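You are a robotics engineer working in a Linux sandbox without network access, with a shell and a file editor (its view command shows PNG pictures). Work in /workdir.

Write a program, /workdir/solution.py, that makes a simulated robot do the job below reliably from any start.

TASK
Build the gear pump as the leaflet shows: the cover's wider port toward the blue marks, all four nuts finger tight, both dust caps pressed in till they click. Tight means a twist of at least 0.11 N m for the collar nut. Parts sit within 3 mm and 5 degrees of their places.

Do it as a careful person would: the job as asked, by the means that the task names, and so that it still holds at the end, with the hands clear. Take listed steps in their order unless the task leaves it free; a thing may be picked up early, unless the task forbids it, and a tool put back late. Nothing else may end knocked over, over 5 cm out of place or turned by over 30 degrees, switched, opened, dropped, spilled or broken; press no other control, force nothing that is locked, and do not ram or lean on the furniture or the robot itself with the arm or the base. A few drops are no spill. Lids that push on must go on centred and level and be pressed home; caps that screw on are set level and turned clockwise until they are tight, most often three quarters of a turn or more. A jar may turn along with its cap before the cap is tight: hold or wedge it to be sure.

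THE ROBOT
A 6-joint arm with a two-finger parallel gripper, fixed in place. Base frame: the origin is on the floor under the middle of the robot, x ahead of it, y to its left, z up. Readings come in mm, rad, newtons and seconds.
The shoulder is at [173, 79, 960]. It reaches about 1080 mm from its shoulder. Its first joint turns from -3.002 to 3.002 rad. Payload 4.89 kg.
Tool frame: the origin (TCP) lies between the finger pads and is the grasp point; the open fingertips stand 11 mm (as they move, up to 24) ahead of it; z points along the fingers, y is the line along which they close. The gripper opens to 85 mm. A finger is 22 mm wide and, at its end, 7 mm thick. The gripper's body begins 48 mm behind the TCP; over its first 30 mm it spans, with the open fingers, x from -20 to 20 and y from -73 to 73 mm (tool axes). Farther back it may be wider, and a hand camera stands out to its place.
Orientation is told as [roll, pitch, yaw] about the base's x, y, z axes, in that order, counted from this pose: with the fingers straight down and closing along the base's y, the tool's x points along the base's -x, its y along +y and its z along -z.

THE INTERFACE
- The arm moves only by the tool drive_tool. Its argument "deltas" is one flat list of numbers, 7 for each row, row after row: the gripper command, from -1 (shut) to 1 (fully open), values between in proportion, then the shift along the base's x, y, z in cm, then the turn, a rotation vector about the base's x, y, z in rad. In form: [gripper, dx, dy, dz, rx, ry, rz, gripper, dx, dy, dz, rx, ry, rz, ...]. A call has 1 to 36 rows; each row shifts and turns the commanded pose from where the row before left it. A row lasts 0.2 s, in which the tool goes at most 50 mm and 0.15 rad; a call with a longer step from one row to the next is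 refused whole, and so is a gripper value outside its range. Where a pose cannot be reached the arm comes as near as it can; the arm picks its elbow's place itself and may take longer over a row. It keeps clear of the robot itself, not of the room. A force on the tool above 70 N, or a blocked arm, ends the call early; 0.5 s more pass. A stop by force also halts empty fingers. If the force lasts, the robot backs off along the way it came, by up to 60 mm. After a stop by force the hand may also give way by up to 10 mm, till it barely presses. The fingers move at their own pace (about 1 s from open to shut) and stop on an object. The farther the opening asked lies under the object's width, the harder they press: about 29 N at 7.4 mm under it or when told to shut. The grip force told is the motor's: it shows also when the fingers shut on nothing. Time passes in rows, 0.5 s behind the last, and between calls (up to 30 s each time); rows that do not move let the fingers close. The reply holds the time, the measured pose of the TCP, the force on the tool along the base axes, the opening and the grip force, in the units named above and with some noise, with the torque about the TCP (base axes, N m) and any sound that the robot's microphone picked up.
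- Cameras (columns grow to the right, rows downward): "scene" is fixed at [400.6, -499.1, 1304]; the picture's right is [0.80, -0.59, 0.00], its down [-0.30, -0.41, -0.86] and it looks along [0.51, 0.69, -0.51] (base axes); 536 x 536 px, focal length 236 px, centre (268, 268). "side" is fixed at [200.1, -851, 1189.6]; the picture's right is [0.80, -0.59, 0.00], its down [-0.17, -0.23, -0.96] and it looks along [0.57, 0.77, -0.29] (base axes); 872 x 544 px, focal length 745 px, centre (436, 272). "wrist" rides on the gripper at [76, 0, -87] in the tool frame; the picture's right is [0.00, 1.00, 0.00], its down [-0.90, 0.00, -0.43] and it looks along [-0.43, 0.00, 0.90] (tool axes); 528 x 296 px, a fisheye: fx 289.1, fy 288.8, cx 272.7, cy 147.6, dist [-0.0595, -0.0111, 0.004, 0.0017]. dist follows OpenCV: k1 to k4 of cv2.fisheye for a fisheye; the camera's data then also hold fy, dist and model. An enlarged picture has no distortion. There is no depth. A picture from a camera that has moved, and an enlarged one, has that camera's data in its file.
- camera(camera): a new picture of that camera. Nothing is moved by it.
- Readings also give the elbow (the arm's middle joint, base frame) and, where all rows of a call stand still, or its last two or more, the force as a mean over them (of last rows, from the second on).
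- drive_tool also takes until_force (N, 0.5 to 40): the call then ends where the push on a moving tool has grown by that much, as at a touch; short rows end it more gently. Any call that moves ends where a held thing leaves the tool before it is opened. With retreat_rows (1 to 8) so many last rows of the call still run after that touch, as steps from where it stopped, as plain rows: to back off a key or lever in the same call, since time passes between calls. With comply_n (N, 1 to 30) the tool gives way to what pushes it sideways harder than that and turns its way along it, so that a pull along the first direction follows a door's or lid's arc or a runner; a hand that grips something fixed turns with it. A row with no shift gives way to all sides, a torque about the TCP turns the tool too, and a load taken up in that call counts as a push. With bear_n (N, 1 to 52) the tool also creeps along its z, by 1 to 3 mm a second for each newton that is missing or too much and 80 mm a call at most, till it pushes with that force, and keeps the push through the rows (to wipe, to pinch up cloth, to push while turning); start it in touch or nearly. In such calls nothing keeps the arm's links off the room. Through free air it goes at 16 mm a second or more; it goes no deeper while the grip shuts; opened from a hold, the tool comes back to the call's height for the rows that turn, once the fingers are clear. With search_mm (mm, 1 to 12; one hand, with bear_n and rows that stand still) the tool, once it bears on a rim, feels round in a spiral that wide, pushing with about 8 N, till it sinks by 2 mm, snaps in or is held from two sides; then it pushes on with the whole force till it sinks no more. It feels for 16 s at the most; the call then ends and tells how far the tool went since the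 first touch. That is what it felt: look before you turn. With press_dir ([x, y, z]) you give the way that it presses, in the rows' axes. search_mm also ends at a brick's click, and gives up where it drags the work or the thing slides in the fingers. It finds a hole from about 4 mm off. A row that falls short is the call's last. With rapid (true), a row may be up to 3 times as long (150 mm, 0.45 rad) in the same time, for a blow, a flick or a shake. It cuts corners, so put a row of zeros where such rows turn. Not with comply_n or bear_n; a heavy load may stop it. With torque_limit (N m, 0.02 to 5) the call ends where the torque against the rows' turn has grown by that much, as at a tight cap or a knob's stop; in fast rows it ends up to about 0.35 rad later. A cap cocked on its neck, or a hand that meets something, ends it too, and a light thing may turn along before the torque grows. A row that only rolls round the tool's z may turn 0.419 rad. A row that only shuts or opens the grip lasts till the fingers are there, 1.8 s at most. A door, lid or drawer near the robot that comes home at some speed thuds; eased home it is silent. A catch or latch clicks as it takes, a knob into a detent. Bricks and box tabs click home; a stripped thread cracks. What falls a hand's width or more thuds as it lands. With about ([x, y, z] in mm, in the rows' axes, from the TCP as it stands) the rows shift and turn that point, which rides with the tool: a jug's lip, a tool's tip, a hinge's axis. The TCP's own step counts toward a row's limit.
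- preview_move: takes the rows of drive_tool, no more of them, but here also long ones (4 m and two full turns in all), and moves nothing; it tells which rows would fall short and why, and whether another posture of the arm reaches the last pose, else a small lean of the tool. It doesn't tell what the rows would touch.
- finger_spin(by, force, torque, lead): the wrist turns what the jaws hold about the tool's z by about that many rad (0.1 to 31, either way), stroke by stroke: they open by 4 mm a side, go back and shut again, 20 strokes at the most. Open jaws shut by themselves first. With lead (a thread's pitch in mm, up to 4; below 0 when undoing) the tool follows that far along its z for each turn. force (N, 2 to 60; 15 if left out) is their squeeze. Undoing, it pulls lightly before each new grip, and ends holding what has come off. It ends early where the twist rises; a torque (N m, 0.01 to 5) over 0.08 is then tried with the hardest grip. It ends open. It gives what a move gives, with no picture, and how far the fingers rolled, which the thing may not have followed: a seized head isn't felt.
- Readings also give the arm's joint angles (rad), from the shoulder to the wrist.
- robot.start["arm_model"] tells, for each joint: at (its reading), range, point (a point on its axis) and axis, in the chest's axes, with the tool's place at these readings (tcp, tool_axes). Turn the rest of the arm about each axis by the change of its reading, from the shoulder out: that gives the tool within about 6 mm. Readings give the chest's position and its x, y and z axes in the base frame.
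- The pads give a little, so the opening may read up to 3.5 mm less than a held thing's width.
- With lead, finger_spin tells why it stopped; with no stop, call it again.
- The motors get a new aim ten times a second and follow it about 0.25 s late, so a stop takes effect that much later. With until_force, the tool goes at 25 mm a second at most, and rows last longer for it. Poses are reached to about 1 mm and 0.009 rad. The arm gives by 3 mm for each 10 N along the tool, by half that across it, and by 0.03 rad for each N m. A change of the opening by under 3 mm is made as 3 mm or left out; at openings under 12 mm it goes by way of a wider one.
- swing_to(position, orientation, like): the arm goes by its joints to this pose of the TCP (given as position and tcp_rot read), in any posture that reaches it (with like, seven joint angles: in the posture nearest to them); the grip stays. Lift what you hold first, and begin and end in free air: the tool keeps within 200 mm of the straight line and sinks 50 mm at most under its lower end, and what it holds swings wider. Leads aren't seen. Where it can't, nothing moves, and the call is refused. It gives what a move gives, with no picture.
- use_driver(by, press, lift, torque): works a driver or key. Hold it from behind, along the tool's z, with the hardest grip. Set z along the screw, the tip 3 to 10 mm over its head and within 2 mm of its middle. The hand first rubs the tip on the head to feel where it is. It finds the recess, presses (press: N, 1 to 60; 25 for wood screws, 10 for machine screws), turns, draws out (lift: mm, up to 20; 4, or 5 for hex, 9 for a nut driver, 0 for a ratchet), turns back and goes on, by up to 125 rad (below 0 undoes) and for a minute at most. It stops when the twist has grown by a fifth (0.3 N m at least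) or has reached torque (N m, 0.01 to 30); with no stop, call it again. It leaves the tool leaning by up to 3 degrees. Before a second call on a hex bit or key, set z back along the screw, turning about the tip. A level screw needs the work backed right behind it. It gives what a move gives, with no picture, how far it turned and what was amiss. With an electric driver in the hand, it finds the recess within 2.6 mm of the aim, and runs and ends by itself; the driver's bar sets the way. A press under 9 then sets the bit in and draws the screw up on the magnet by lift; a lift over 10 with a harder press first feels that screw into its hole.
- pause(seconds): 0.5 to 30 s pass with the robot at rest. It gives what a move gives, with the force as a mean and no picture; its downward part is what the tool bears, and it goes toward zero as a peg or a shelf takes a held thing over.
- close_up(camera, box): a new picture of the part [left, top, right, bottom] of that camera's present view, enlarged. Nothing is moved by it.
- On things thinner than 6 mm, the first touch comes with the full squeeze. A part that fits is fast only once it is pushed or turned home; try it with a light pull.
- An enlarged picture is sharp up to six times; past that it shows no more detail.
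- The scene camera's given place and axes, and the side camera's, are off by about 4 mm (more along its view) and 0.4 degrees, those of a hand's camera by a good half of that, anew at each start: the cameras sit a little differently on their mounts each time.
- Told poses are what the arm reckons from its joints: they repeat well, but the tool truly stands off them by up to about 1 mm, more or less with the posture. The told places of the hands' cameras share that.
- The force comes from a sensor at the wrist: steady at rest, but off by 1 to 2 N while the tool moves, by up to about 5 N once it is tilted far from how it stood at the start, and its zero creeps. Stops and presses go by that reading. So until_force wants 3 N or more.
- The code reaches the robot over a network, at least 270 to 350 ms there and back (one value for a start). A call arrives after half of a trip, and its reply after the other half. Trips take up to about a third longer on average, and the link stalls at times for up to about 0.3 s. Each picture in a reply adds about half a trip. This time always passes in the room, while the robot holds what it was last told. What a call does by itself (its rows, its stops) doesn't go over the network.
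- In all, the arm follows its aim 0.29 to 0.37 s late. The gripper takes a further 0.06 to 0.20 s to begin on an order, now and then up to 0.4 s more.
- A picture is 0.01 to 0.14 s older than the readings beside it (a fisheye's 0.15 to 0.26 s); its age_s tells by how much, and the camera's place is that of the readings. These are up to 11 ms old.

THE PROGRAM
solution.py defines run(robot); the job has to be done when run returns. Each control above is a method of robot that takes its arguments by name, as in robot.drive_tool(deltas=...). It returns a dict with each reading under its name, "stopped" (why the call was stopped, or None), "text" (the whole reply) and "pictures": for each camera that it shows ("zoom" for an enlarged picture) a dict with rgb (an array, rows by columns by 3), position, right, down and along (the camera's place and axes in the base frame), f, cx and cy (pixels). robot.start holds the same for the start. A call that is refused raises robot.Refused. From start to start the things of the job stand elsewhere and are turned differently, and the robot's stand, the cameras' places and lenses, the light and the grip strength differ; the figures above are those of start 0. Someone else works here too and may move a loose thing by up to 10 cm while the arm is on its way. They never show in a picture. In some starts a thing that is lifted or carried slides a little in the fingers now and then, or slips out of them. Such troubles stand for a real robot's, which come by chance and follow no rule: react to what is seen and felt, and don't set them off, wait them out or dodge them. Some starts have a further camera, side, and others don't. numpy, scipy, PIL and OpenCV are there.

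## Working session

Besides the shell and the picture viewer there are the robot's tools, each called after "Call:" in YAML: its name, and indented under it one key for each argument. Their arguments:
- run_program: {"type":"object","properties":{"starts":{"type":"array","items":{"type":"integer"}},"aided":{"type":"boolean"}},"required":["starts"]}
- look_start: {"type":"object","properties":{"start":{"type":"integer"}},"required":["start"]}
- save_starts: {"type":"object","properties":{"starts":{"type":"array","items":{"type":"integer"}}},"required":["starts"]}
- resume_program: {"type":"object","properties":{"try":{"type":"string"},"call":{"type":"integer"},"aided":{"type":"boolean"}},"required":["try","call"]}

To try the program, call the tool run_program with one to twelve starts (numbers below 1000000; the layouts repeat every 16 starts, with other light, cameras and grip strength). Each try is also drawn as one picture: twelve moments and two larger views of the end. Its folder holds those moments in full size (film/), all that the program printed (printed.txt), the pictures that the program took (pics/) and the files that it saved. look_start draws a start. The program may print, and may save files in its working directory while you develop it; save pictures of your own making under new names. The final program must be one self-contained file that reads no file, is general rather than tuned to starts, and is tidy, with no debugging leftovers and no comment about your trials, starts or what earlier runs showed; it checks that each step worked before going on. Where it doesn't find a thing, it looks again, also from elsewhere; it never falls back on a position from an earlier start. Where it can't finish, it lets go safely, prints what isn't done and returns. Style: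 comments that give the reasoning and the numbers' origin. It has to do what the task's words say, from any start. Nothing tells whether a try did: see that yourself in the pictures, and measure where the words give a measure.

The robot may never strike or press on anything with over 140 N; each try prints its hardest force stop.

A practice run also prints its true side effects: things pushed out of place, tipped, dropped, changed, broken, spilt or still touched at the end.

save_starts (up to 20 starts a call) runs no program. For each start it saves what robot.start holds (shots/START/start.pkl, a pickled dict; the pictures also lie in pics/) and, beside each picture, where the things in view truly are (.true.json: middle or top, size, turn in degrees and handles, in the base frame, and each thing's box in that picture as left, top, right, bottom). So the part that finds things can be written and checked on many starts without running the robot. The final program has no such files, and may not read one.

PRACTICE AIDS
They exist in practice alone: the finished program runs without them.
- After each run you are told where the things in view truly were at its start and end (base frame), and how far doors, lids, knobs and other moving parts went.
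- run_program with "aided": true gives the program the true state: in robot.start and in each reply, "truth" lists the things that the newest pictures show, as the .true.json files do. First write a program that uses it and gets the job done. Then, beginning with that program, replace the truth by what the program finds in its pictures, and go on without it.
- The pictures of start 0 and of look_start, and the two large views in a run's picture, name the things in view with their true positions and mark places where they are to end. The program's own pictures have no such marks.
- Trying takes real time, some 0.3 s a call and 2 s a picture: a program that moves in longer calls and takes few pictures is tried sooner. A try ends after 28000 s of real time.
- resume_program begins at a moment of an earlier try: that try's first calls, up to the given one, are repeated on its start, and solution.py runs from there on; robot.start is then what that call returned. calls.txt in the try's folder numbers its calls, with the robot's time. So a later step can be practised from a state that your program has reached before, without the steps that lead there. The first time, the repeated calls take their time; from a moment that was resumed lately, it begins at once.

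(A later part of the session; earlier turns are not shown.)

View /tmp/m0.png

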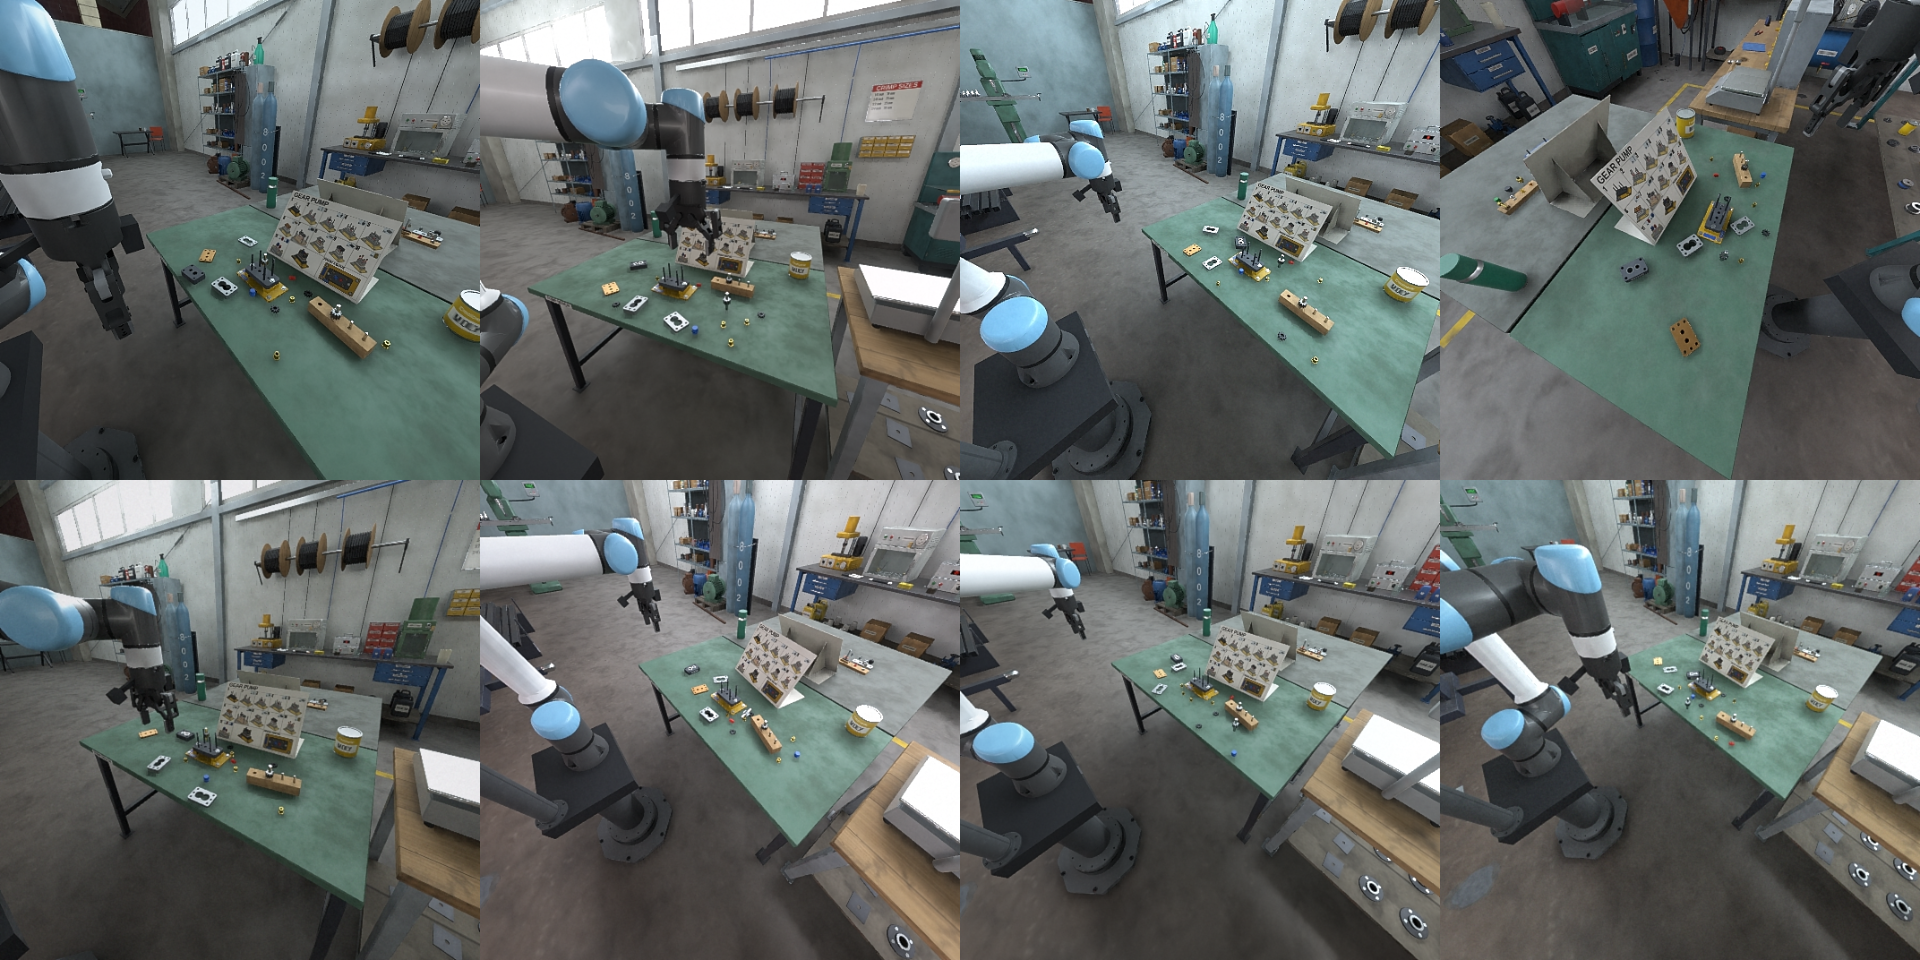

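View /tmp/m1.png

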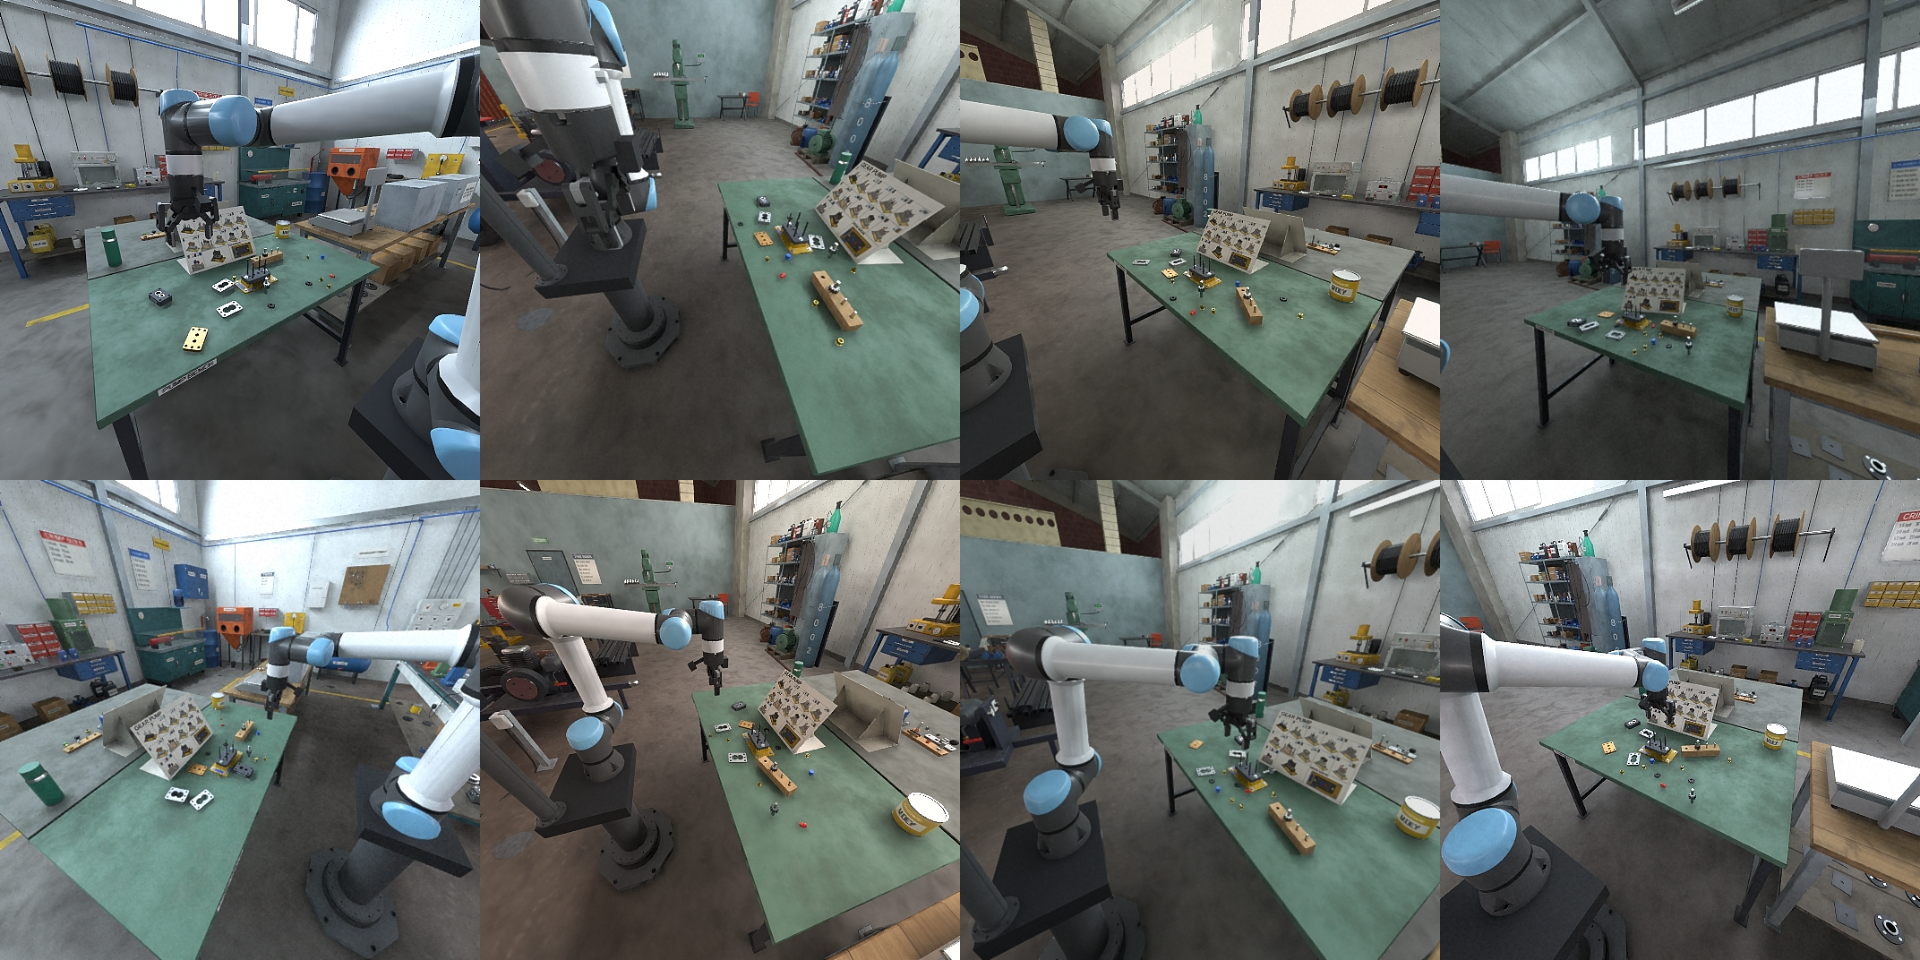

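```bash
mkdir -p /workdir/dev; cd /workdir; cat > dev/base0.py <<'EOF'
import numpy as np, pickle, time
from scipy.spatial.transform import Rotation as Rot
R0=np.diag([-1.,1.,-1.])
def Rof(rpy): return Rot.from_euler('xyz',rpy).as_matrix()@R0
def rpy_of(R): return Rot.from_matrix(R@R0).as_euler('xyz')
class A:
    def __init__(s,robot):
        s.r=robot; s.up(robot.start); s.g=1.0; s.log=[]
    def up(s,d):
        s.d=d
        if 'position' in d:
            s.p=np.array(d['position'],float); s.R=Rof(d['tcp_rot'])
        return d
    def move(s,p=None,R=None,g=None,step=45,rstep=0.14,hold=0,**kw):
        p=s.p if p is None else np.array(p,float); R=s.R if R is None else R
        if g is not None: s.g=g
        dp=p-s.p; rv=Rot.from_matrix(R@s.R.T).as_rotvec()
        n=int(max(1,np.ceil(np.linalg.norm(dp)/step),np.ceil(np.linalg.norm(rv)/rstep)))
        rows=[[s.g,*(dp/n/10),*(rv/n)]]*n+[[s.g,0,0,0,0,0,0]]*hold
        while rows:
            d=s.up(s.r.drive_tool(deltas=[float(x) for r in rows[:36] for x in r],**kw)); rows=rows[36:]
        print('move',np.round(p,1),'->',d['position'],d['tcp_rot'],d['ft_force'],d['gripper_width'],d['stopped'],list(d.get('pictures',{})))
        return d
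EOF
cat dev/base0.py > solution.py; cat >> solution.py <<'EOF'
def run(robot):
    a=A(robot)
    print(robot.start.keys())
    d=robot.close_up(camera='side',box=[480,140,790,400]); print(d['text']); print({k:(v if k!='rgb' else v.shape) for k,v in d['pictures']['zoom'].items()})
    d=robot.close_up(camera='side',box=[380,260,540,400])
    d=a.move([800,-30,1050]); print(d['text']); print(d.keys())
    d=robot.camera(camera='wrist'); print(d['text']); print(d.keys())
    d=a.move([850,-30,1000],Rof([0,-0.6,0]))
    d=robot.camera(camera='wrist')
    d=robot.close_up(camera='wrist',box=[100,0,430,296]); print(d['text']);print({k:(v if k!='rgb' else v.shape) for k,v in d['pictures']['zoom'].items()})
    d=a.move([800,-30,900],Rof([0,0,0]))
    d=robot.camera(camera='wrist')
    d=robot.close_up(camera='wrist',box=[170,50,370,250]); print(d['text']);print({k:(v if k!='rgb' else v.shape) for k,v in d['pictures']['zoom'].items()})
    print(d.get('truth'))
EOF
```

```text
(no output)
```

Call:
run_program:
  starts: [0]
  aided: true

```text
start 0: the program ran to its end; ended at 13 s after 10 calls; force stops 0; side effects: none; picture: runs/002_start0/film.png
truly, at the start (base frame, mm): dowel pin middle [876.0, -372.0, 775.0], turned -94.0 degrees; dowel pin middle [873.0, -414.0, 775.0], turned -94.0 degrees; drive gear middle [889.0, -3.0, 779.0], turned 83.0 degrees; idler gear middle [880.0, -325.0, 795.0], turned -94.0 degrees; thick gear housing middle [694.0, -1.0, 750.0], turned 99.0 degrees; centre plate middle [745.0, 218.0, 745.0], turned 45.0 degrees; narrow gear middle [921.0, -201.0, 745.0], turned -83.0 degrees; narrow gear middle [777.0, -179.0, 745.0], turned 103.0 degrees; thin gear housing middle [967.0, 206.0, 745.0], turned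 -83.0 degrees; pump cover middle [635.0, 135.0, 752.0], turned 100.0 degrees; collar nut middle [668.0, -295.0, 748.0], turned 62.0 degrees; collar nut middle [831.0, 99.0, 748.0], turned -87.0 degrees; collar nut middle [936.0, -455.0, 748.0], turned 71.0 degrees; collar nut middle [851.0, -186.0, 748.0], turned 175.0 degrees; inlet dust cap middle [759.0, -82.0, 751.0], turned -82.0 degrees; outlet dust cap middle [936.0, -112.0, 749.0], turned 129.0 degrees
truly, at the end (base frame, mm): dowel pin middle [876.0, -372.0, 775.0], turned -94.0 degrees; dowel pin middle [873.0, -414.0, 775.0], turned -94.0 degrees; drive gear middle [889.0, -3.0, 779.0], turned 83.0 degrees; idler gear middle [880.0, -325.0, 795.0], turned -94.0 degrees; thick gear housing middle [694.0, -1.0, 750.0], turned 99.0 degrees; centre plate middle [745.0, 218.0, 745.0], turned 45.0 degrees; narrow gear middle [921.0, -201.0, 745.0], turned -83.0 degrees; narrow gear middle [777.0, -179.0, 745.0], turned 103.0 degrees; thin gear housing middle [967.0, 206.0, 745.0], turned -83.0 degrees; pump cover middle [635.0, 135.0, 752.0], turned 100.0 degrees; collar nut middle [668.0, -295.0, 748.0], turned 62.0 degrees; collar nut middle [831.0, 99.0, 748.0], turned -87.0 degrees; collar nut middle [936.0, -455.0, 748.0], turned 71.0 degrees; collar nut middle [851.0, -186.0, 748.0], turned 175.0 degrees; inlet dust cap middle [759.0, -82.0, 751.0], turned -82.0 degrees; outlet dust cap middle [936.0, -112.0, 749.0], turned 129.0 degrees
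-28.5, 984.9]), 'right': array([ 4.0e-04,  1.0e+00, -1.3e-03]), 'down': array([9.001e-01, 2.000e-04, 4.357e-01]), 'along': array([ 0.4357, -0.0013, -0.9001]), 'f': 685.5, 'cx': 271.7, 'cy': 256.7, 'age_s': 0.211, 'rgb': (528, 528, 3)}
[{'name': 'dowel pin', 'centre': [876.0, -372.0, 775.0], 'size': [8.0, 8.0, 61.0], 'yaw': -94.0, 'tilt': 0, 'foot_top_z': [745.0, 806.0]}, {'name': 'dowel pin', 'centre': [873.0, -414.0, 775.0], 'size': [8.0, 8.0, 61.0], 'yaw': -94.0, 'tilt': 0, 'foot_top_z': [745.0, 806.0]}, {'name': 'drive gear', 'centre': [889.0, -3.0, 779.0], 'size': [30.0, 29.0, 79.0], 'yaw': 83.0, 'tilt': 0, 'foot_top_z': [740.0, 819.0]}, {'name': 'idler gear', 'centre': [880.0, -325.0, 795.0], 'size': [30.0, 29.0, 59.0], 'yaw': -94.0, 'tilt': 0, 'foot_top_z': [766.0, 825.0]}, {'name': 'thick gear housing', 'centre': [694.0, -1.0, 750.0], 'size': [88.0, 58.0, 20.0], 'yaw': 99.0, 'tilt': 0, 'foot_top_z': [740.0, 760.0]}, {'name': 'centre plate', 'centre': [745.0, 218.0, 745.0], 'size': [88.0, 58.0, 10.0], 'yaw': 45.0, 'tilt': 0, 'foot_top_z': [740.0, 750.0]}, {'name': 'narrow gear', 'centre': [921.0, -201.0, 745.0], 'size': [30.0, 29.0, 10.0], 'yaw': -83.0, 'tilt': 0, 'foot_top_z': [740.0, 750.0]}, {'name': 'narrow gear', 'centre': [777.0, -179.0, 745.0], 'size': [30.0, 29.0, 10.0], 'yaw': 103.0, 'tilt': 0, 'foot_top_z': [740.0, 750.0]}, {'name': 'thin gear housing', 'centre': [967.0, 206.0, 745.0], 'size': [88.0, 58.0, 10.0], 'yaw': -83.0, 'tilt': 0, 'foot_top_z': [740.0, 750.0]}, {'name': 'pump cover', 'centre': [635.0, 135.0, 752.0], 'size': [88.0, 58.0, 24.0], 'yaw': 100.0, 'tilt': 0, 'foot_top_z': [740.0, 764.0]}, {'name': 'collar nut', 'centre': [668.0, -295.0, 748.0], 'size': [15.0, 17.0, 17.0], 'yaw': 62.0, 'tilt': 0, 'foot_top_z': [740.0, 757.0]}, {'name': 'collar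 nut', 'centre': [831.0, 99.0, 748.0], 'size': [15.0, 17.0, 17.0], 'yaw': -87.0, 'tilt': 0, 'foot_top_z': [740.0, 757.0]}, {'name': 'collar nut', 'centre': [936.0, -455.0, 748.0], 'size': [15.0, 17.0, 17.0], 'yaw': 71.0, 'tilt': 0, 'foot_top_z': [740.0, 757.0]}, {'name': 'collar nut', 'centre': [851.0, -186.0, 748.0], 'size': [15.0, 17.0, 17.0], 'yaw': 175.0, 'tilt': 0, 'foot_top_z': [740.0, 757.0]}, {'name': 'inlet dust cap', 'centre': [759.0, -82.0, 751.0], 'size': [23.0, 23.0, 23.0], 'yaw': -82.0, 'tilt': 0, 'foot_top_z': [740.0, 763.0]}, {'name': 'outlet dust cap', 'centre': [936.0, -112.0, 749.0], 'size': [18.0, 18.0, 23.0], 'yaw': 129.0, 'tilt': 97, 'foot_top_z': [738.0, 759.0]}]
```

```bash
cd /workdir; ls -R runs/002_start0; cut -c1-600 runs/002_start0/printed.txt; cat runs/002_start0/calls.txt
```

```text
runs/002_start0:
calls.txt
film
film.png
pics
printed.txt
solution.py

runs/002_start0/film:
00_0s.png
01_0s.png
02_5s.png
03_5s.png
04_5s.png
05_5s.png
06_12s.png
07_12s.png
08_12s.png
09_12s.png
10_13s.png
11_13s.png

runs/002_start0/pics:
000_scene.json
000_scene.png
000_side.json
000_side.png
000_wrist.json
000_wrist.png
001_zoom.json
001_zoom.png
002_zoom.json
002_zoom.png
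005_wrist.json
005_wrist.png
007_wrist.json
007_wrist.png
008_zoom.json
008_zoom.png
011_wrist.json
011_wrist.png
012_zoom.json
012_zoom.png
dict_keys(['stopped', 'text', 'time_s', 'position', 'tcp_rot', 'ft_force', 'wrist_torque', 'gripper_width', 'gripper_force', 'joint angles', 'elbow', 'chest position', 'chest axes', 'truth', 'pictures', 'arm_model'])
2.09 times; it has an f, cx and cy of its own
{'position': array([ 200.1, -851. , 1189.6]), 'right': array([ 0.8044, -0.5941,  0.    ]), 'down': array([-0.1731, -0.2343, -0.9566]), 'along': array([ 0.5683,  0.7695, -0.2913]), 'f': 1558.7, 'cx': 19.6, 'cy': 276.2, 'age_s': 0.023, 'rgb': (544, 872, 3)}
move [ 800.  -30. 1050.] -> [799.7, -30.7, 1051.2] [0.0, 0.0, 0.0] [0.0, 0.0, -0.2] 85.1 None []
time_s: 5.0
position: [799.7, -30.7, 1051.2]
tcp_rot: [0.0, 0.0, 0.0]
ft_force: [0.0, 0.0, -0.2]
wrist_torque: [-0.03, 0.02, -0.01]
gripper_width: 85.1
gripper_force: 0.1
joint angles: [-0.223, 0.59, 0.0, 1.031, 1.621, 1.571, -0.223]
elbow: [291.9, -45.9, 1313.2]
joints allow a turn about the tool's z of: [3.142, -2.793]
chest position: [0.2, -0.1, 960.0]
chest axes: [[1.0, 0.0, 0.0], [0.0, 1.0, 0.0], [0.0, 0.0, 1.0]]
dict_keys(['stopped', 'text', 'time_s', 'position', 'tcp_rot', 'ft_force', 'wrist_torque', 'gripper_width', 'gripper_force', 'joint angles', 'elbow', "joints allow a turn about the tool's z of", 'chest position', 'chest axes', 'truth', 'pictures'])
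taken
dict_keys(['stopped', 'text', 'taken', 'truth', 'pictures'])
move [ 850.  -30. 1000.] -> [850.0, -29.8, 1000.2] [-0.002, -0.595, 0.0] [-0.2, 0.6, -1.4] 85.1 None []
1.19 times; it has an f, cx and cy of its own
{'position': array([ 738.9,  -29. , 1029.3]), 'right': array([ 3.0e-04,  1.0e+00, -2.5e-03]), 'down': array([0.506 , 0.002 , 0.8625]), 'along': array([ 0.8625, -0.0014, -0.506 ]), 'f': 343.5, 'cx': 281.3, 'cy': 263.0, 'age_s': 0.239, 'rgb': (528, 528, 3)}
move [800. -30. 900.] -> [800.5, -29.4, 898.5] [-0.002, -0.007, 0.0] [-0.4, 0.1, -0.4] 85.1 None []
2.37 times; it has an f, cx and cy of its own
{'position': array([724.7, -28.5, 984.9]), 'right': array([ 4.0e-04,  1.0e+00, -1.3e-03]), 'down': array([9.001e-01, 2.000e-04, 4.357e-01]), 'along': array([ 0.4357, -0.0013, -0.9001]), 'f': 685.5, 'cx': 271.7, 'cy': 256.7, 'age_s': 0.211, 'rgb': (528, 528, 3)}
[{'name': 'dowel pin', 'centre': [876.0, -372.0, 775.0], 'size': [8.0, 8.0, 61.0], 'yaw': -94.0, 'tilt': 0, 'foot_top_z': [745.0, 806.0]}, {'name': 'dowel pin', 'centre': [873.0, -414.0, 775.0], 'size': [8.0, 8.0, 61.0], 'yaw': -94.0, 'tilt': 0, 'foot_top_z': [745.0, 806.0]}, {'name': 'drive gear', 'centre': [889.0, -3.0, 779.0], 'size': [30.0, 29.0, 79.0], 'yaw': 83.0, 'tilt': 0, 'foot_top_z': [740.0, 819.0]}, {'name': 'idler gear', 'centre': [880.0, -325.0, 795.0], 'size': [30.0, 29.0, 59.0], 'yaw': -94.0, 'tilt': 0, 'foot_top_z': [766.0, 825.0]}, {'name': 'thick gear housing', 'centre': [69
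1 0.2 s close_up
2 0.8 s close_up
3 5.0 s drive_tool
4 5.4 s camera
5 7.5 s drive_tool
6 7.9 s camera
7 8.5 s close_up
8 11.5 s drive_tool
9 11.9 s camera
10 12.4 s close_up
```

View /workdir/runs/002_start0/pics/001_zoom.png

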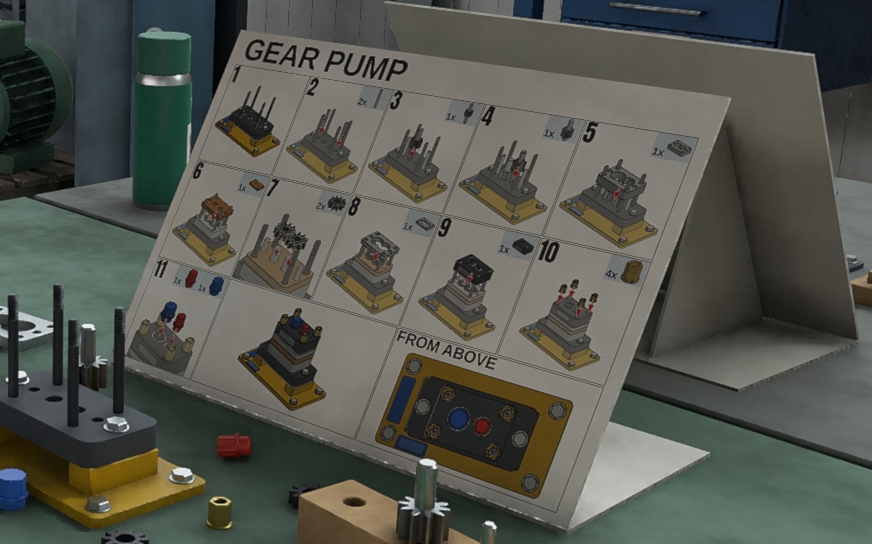

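View /workdir/runs/002_start0/pics/002_zoom.png

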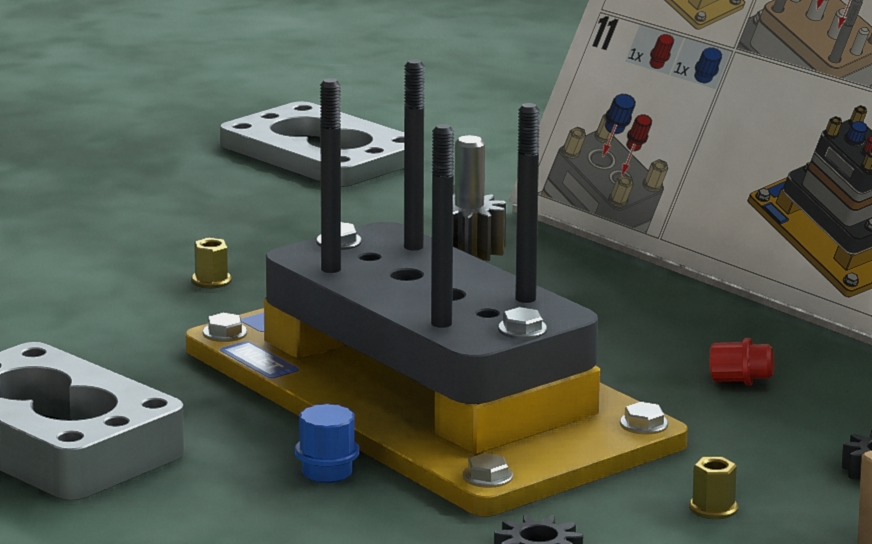

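View /workdir/runs/002_start0/pics/005_wrist.png

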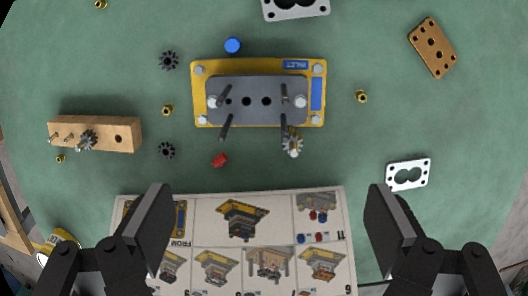

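View /workdir/runs/002_start0/pics/008_zoom.png

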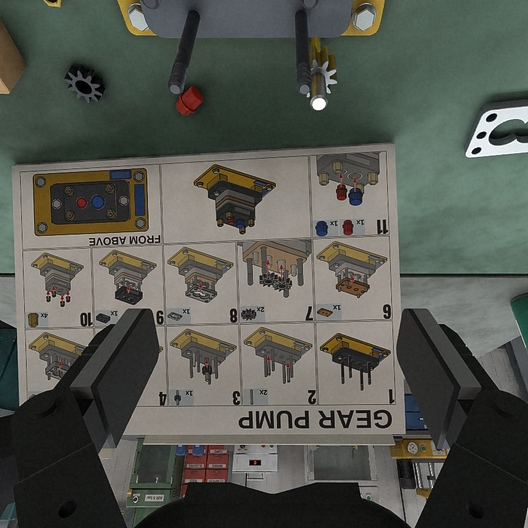

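View /workdir/runs/002_start0/pics/011_wrist.png

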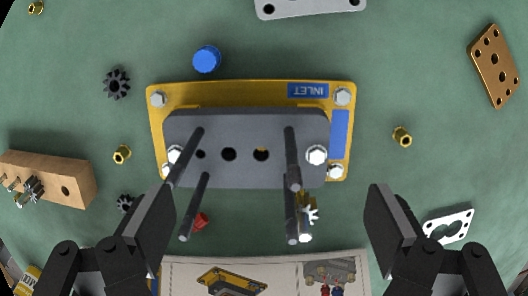

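View /workdir/runs/002_start0/pics/012_zoom.png

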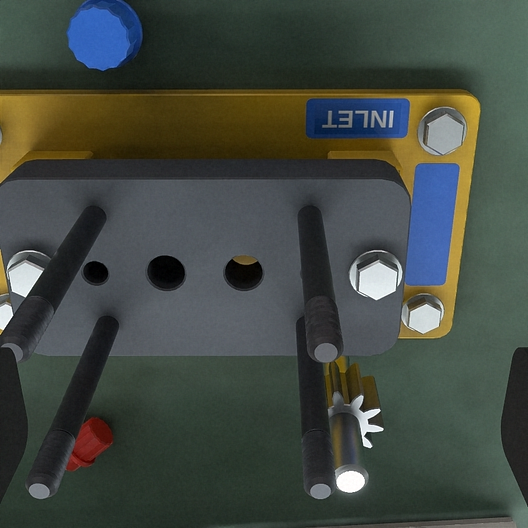

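```bash
cd /workdir; cat >> dev/base0.py <<'EOF'
def proj(pic,P):
    q=np.array([pic['right'],pic['down'],pic['along']])@(np.array(P,float)-pic['position'])
    if 'dist' in pic:
        r=np.hypot(q[0],q[1]); th=np.arctan2(r,q[2]); k=pic['dist']
        td=th*(1+k[0]*th**2+k[1]*th**4+k[2]*th**6+k[3]*th**8); s=td/max(r,1e-9)
        return np.array([pic['cx']+pic['f']*q[0]*s,pic['cy']+pic['fy']*q[1]*s])
    return np.array([pic['cx']+pic['f']*q[0]/q[2],pic['cy']+pic['f']*q[1]/q[2]])
def campic(a):
    w=dict(a.r.start['pictures']['wrist']); Rs=Rof(a.r.start['tcp_rot']); M=a.R@Rs.T
    w['position']=a.p+M@(w['position']-np.array(a.r.start['position']))
    for k in('right','down','along'): w[k]=M@w[k]
    return w
def zoom_at(a,P,half):
    u=proj(campic(a),P)
    d=a.r.close_up(camera='wrist',box=[float(u[0]-half),float(u[1]-half),float(u[0]+half),float(u[1]+half)])
    return d
EOF
cat dev/base0.py > solution.py; cat >> solution.py <<'EOF'
def run(robot):
    a=A(robot); out=[]
    T=robot.start['truth']
    a.move([800,-30,1050])
    a.move([900,-60,1010],Rof([0,-0.45,0]),hold=2)
    robot.camera(camera='wrist')
    for top in (60,130,200):
        for left in (120,200,280,360):
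            robot.close_up(camera='wrist',box=[left,top-10,left+100,top+90])
    a.move([800,-30,1000],Rof([0,0,0]))
    for t in T:
        c=np.array(t['centre'])
        if t['name']=='collar nut' and c[1]!=-295: continue
        # camera straight above, looking straight down
        R=Rof([0,0.44,0]); off=R@np.array([76,0,-87.])
        cam=c+[0,0,190]
        a.move(cam-off,R,hold=2)
        d=zoom_at(a,c,44 if t['size'][0]<50 else 85); out.append((t,a.d,d))
        R=Rof([0,-0.3,0]); off=R@np.array([76,0,-87.])
        if t['size'][0]<50:
            cam=c+[-170,0,150]
            a.move(cam-off,R,hold=2)
            d=zoom_at(a,c,44); out.append((t,a.d,d))
    pickle.dump(out,open('out.pkl','wb'))
EOF
```

```text
(no output)
```

Call:
run_program:
  starts: [0]
  aided: true

```text
start 0: the program crashed; ended at 34 s after 30 calls; force stops 2, the hardest at 85 N; side effects: none; picture: runs/003_start0/film.png
truly, at the start (base frame, mm): dowel pin middle [876.0, -372.0, 775.0], turned -94.0 degrees; dowel pin middle [873.0, -414.0, 775.0], turned -94.0 degrees; drive gear middle [889.0, -3.0, 779.0], turned 83.0 degrees; idler gear middle [880.0, -325.0, 795.0], turned -94.0 degrees; thick gear housing middle [694.0, -1.0, 750.0], turned 99.0 degrees; centre plate middle [745.0, 218.0, 745.0], turned 45.0 degrees; narrow gear middle [921.0, -201.0, 745.0], turned -83.0 degrees; narrow gear middle [777.0, -179.0, 745.0], turned 103.0 degrees; thin gear housing middle [967.0, 206.0, 745.0], turned -83.0 degrees; pump cover middle [635.0, 135.0, 752.0], turned 100.0 degrees; collar nut middle [668.0, -295.0, 748.0], turned 62.0 degrees; collar nut middle [831.0, 99.0, 748.0], turned -87.0 degrees; collar nut middle [936.0, -455.0, 748.0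], turned 71.0 degrees; collar nut middle [851.0, -186.0, 748.0], turned 175.0 degrees; inlet dust cap middle [759.0, -82.0, 751.0], turned -82.0 degrees; outlet dust cap middle [936.0, -112.0, 749.0], turned 129.0 degrees
truly, at the end (base frame, mm): dowel pin middle [876.0, -372.0, 775.0], turned -94.0 degrees; dowel pin middle [873.0, -414.0, 775.0], turned -94.0 degrees; drive gear middle [889.0, -3.0, 779.0], turned 83.0 degrees; idler gear middle [880.0, -325.0, 795.0], turned -94.0 degrees; thick gear housing middle [694.0, -1.0, 750.0], turned 99.0 degrees; centre plate middle [745.0, 218.0, 745.0], turned 45.0 degrees; narrow gear middle [921.0, -201.0, 745.0], turned -83.0 degrees; narrow gear middle [777.0, -179.0, 745.0], turned 103.0 degrees; thin gear housing middle [967.0, 206.0, 745.0], turned -83.0 degrees; pump cover middle [635.0, 135.0, 752.0], turned 100.0 degrees; collar nut middle [668.0, -295.0, 748.0], turned 62.0 degrees; collar nut middle [831.0, 99.0, 748.0], turned -87.0 degrees; collar nut middle [936.0, -455.0, 748.0], turned 71.0 degrees; collar nut middle [851.0, -186.0, 748.0], turned 175.0 degrees; inlet dust cap middle [759.0, -82.0, 751.0], turned -82.0 degrees; outlet dust cap middle [936.0, -112.0, 749.0], turned 129.0 degrees
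move [ 800.  -30. 1050.] -> [799.3, -28.8, 1050.0] [-0.002, 0.002, 0.0] [-0.7, 0.3, -0.1] 85.1 None []
move [ 900.  -60. 1010.] -> [900.2, -60.9, 1010.2] [0.005, -0.452, -0.002] [-0.6, 1.1, -0.9] 85.1 None []
move [ 800.  -30. 1000.] -> [800.1, -29.9, 1000.0] [0.0, -0.003, 0.002] [-0.4, 0.6, -0.5] 85.1 None []
move [ 907.7 -372.   853.9] -> [863.3, -234.4, 912.4] [-0.002, 0.26, 0.002] [0.0, 0.0, 0.7] 85.1 None []
move [ 804.3 -372.   864.3] -> [804.0, -371.5, 864.9] [-0.004, -0.302, 0.003] [0.4, 0.6, -0.5] 85.1 None []
move [ 904.7 -414.   853.9] -> [858.9, -393.9, 858.1] [0.002, 0.101, -0.003] [-0.6, -0.3, -0.5] 85.1 None []
move [ 801.3 -414.   864.3] -> [801.2, -414.5, 865.3] [0.0, -0.302, -0.004] [-0.1, 0.5, -0.5] 85.1 None []
move [920.7  -3.  857.9] -> [894.4, -84.1, 858.5] [-0.002, 0.288, 0.0] [0.1, 0.3, 0.9] 85.1 None []
move [817.3  -3.  868.3] -> [847.6, -45.3, 863.2] [-0.018, -0.194, 0.035] [3.4, -4.1, -2.3] 85.1 stopped in row 6: the force on the tool passed its limit at 85 N (the readings are from after the stop); the commanded pose is now the measured one []
move [ 911.7 -325.   873.9] -> [852.6, -55.5, 862.0] [0.017, -0.089, 0.058] [-1.9, 5.7, 0.3] 85.1 stopped in row 3: the force on the tool passed its limit at 73 N (the readings are from after the stop); the commanded pose is now the measured one []
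Traceback (most recent call last):
  File "solution.py", line 57, in run
    d=zoom_at(a,c,44 if t['size'][0]<50 else 85); out.append((t,a.d,d))
  File "solution.py", line 38, in zoom_at
    d=a.r.close_up(camera='wrist',box=[float(u[0]-half),float(u[1]-half),float(u[0]+half),float(u[1]+half)])
Refused: -44.483403764969296 is not a number from 0 to 528
```

```bash
cd /workdir; ls runs/003_start0/pics/*.png; python3 -c "
import cv2,numpy as np,glob
f=sorted(glob.glob('runs/003_start0/pics/*zoom.png'))
ims=[cv2.imread(x)[::-1,::-1] for x in f[:12]][::-1]
cv2.imwrite('/tmp/m0.png',np.vstack([np.hstack(ims[4*r:4*r+4]) for r in range(3)]))
ims=[cv2.imread(x) for x in f[12:]]
print(len(ims))
cv2.imwrite('/tmp/m1.png',np.vstack([np.hstack(ims[3*r:3*r+3]) for r in range(2)]))
"
```

```text
runs/003_start0/pics/000_scene.png
runs/003_start0/pics/000_side.png
runs/003_start0/pics/000_wrist.png
runs/003_start0/pics/004_wrist.png
runs/003_start0/pics/005_zoom.png
runs/003_start0/pics/006_zoom.png
runs/003_start0/pics/007_zoom.png
runs/003_start0/pics/008_zoom.png
runs/003_start0/pics/009_zoom.png
runs/003_start0/pics/010_zoom.png
runs/003_start0/pics/011_zoom.png
runs/003_start0/pics/012_zoom.png
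runs/003_start0/pics/013_zoom.png
runs/003_start0/pics/015_zoom.png
runs/003_start0/pics/016_zoom.png
runs/003_start0/pics/017_zoom.png
runs/003_start0/pics/021_zoom.png
runs/003_start0/pics/023_zoom.png
runs/003_start0/pics/026_zoom.png
runs/003_start0/pics/028_zoom.png
runs/003_start0/pics/031_zoom.png
runs/003_start0/pics/033_zoom.png
6
```

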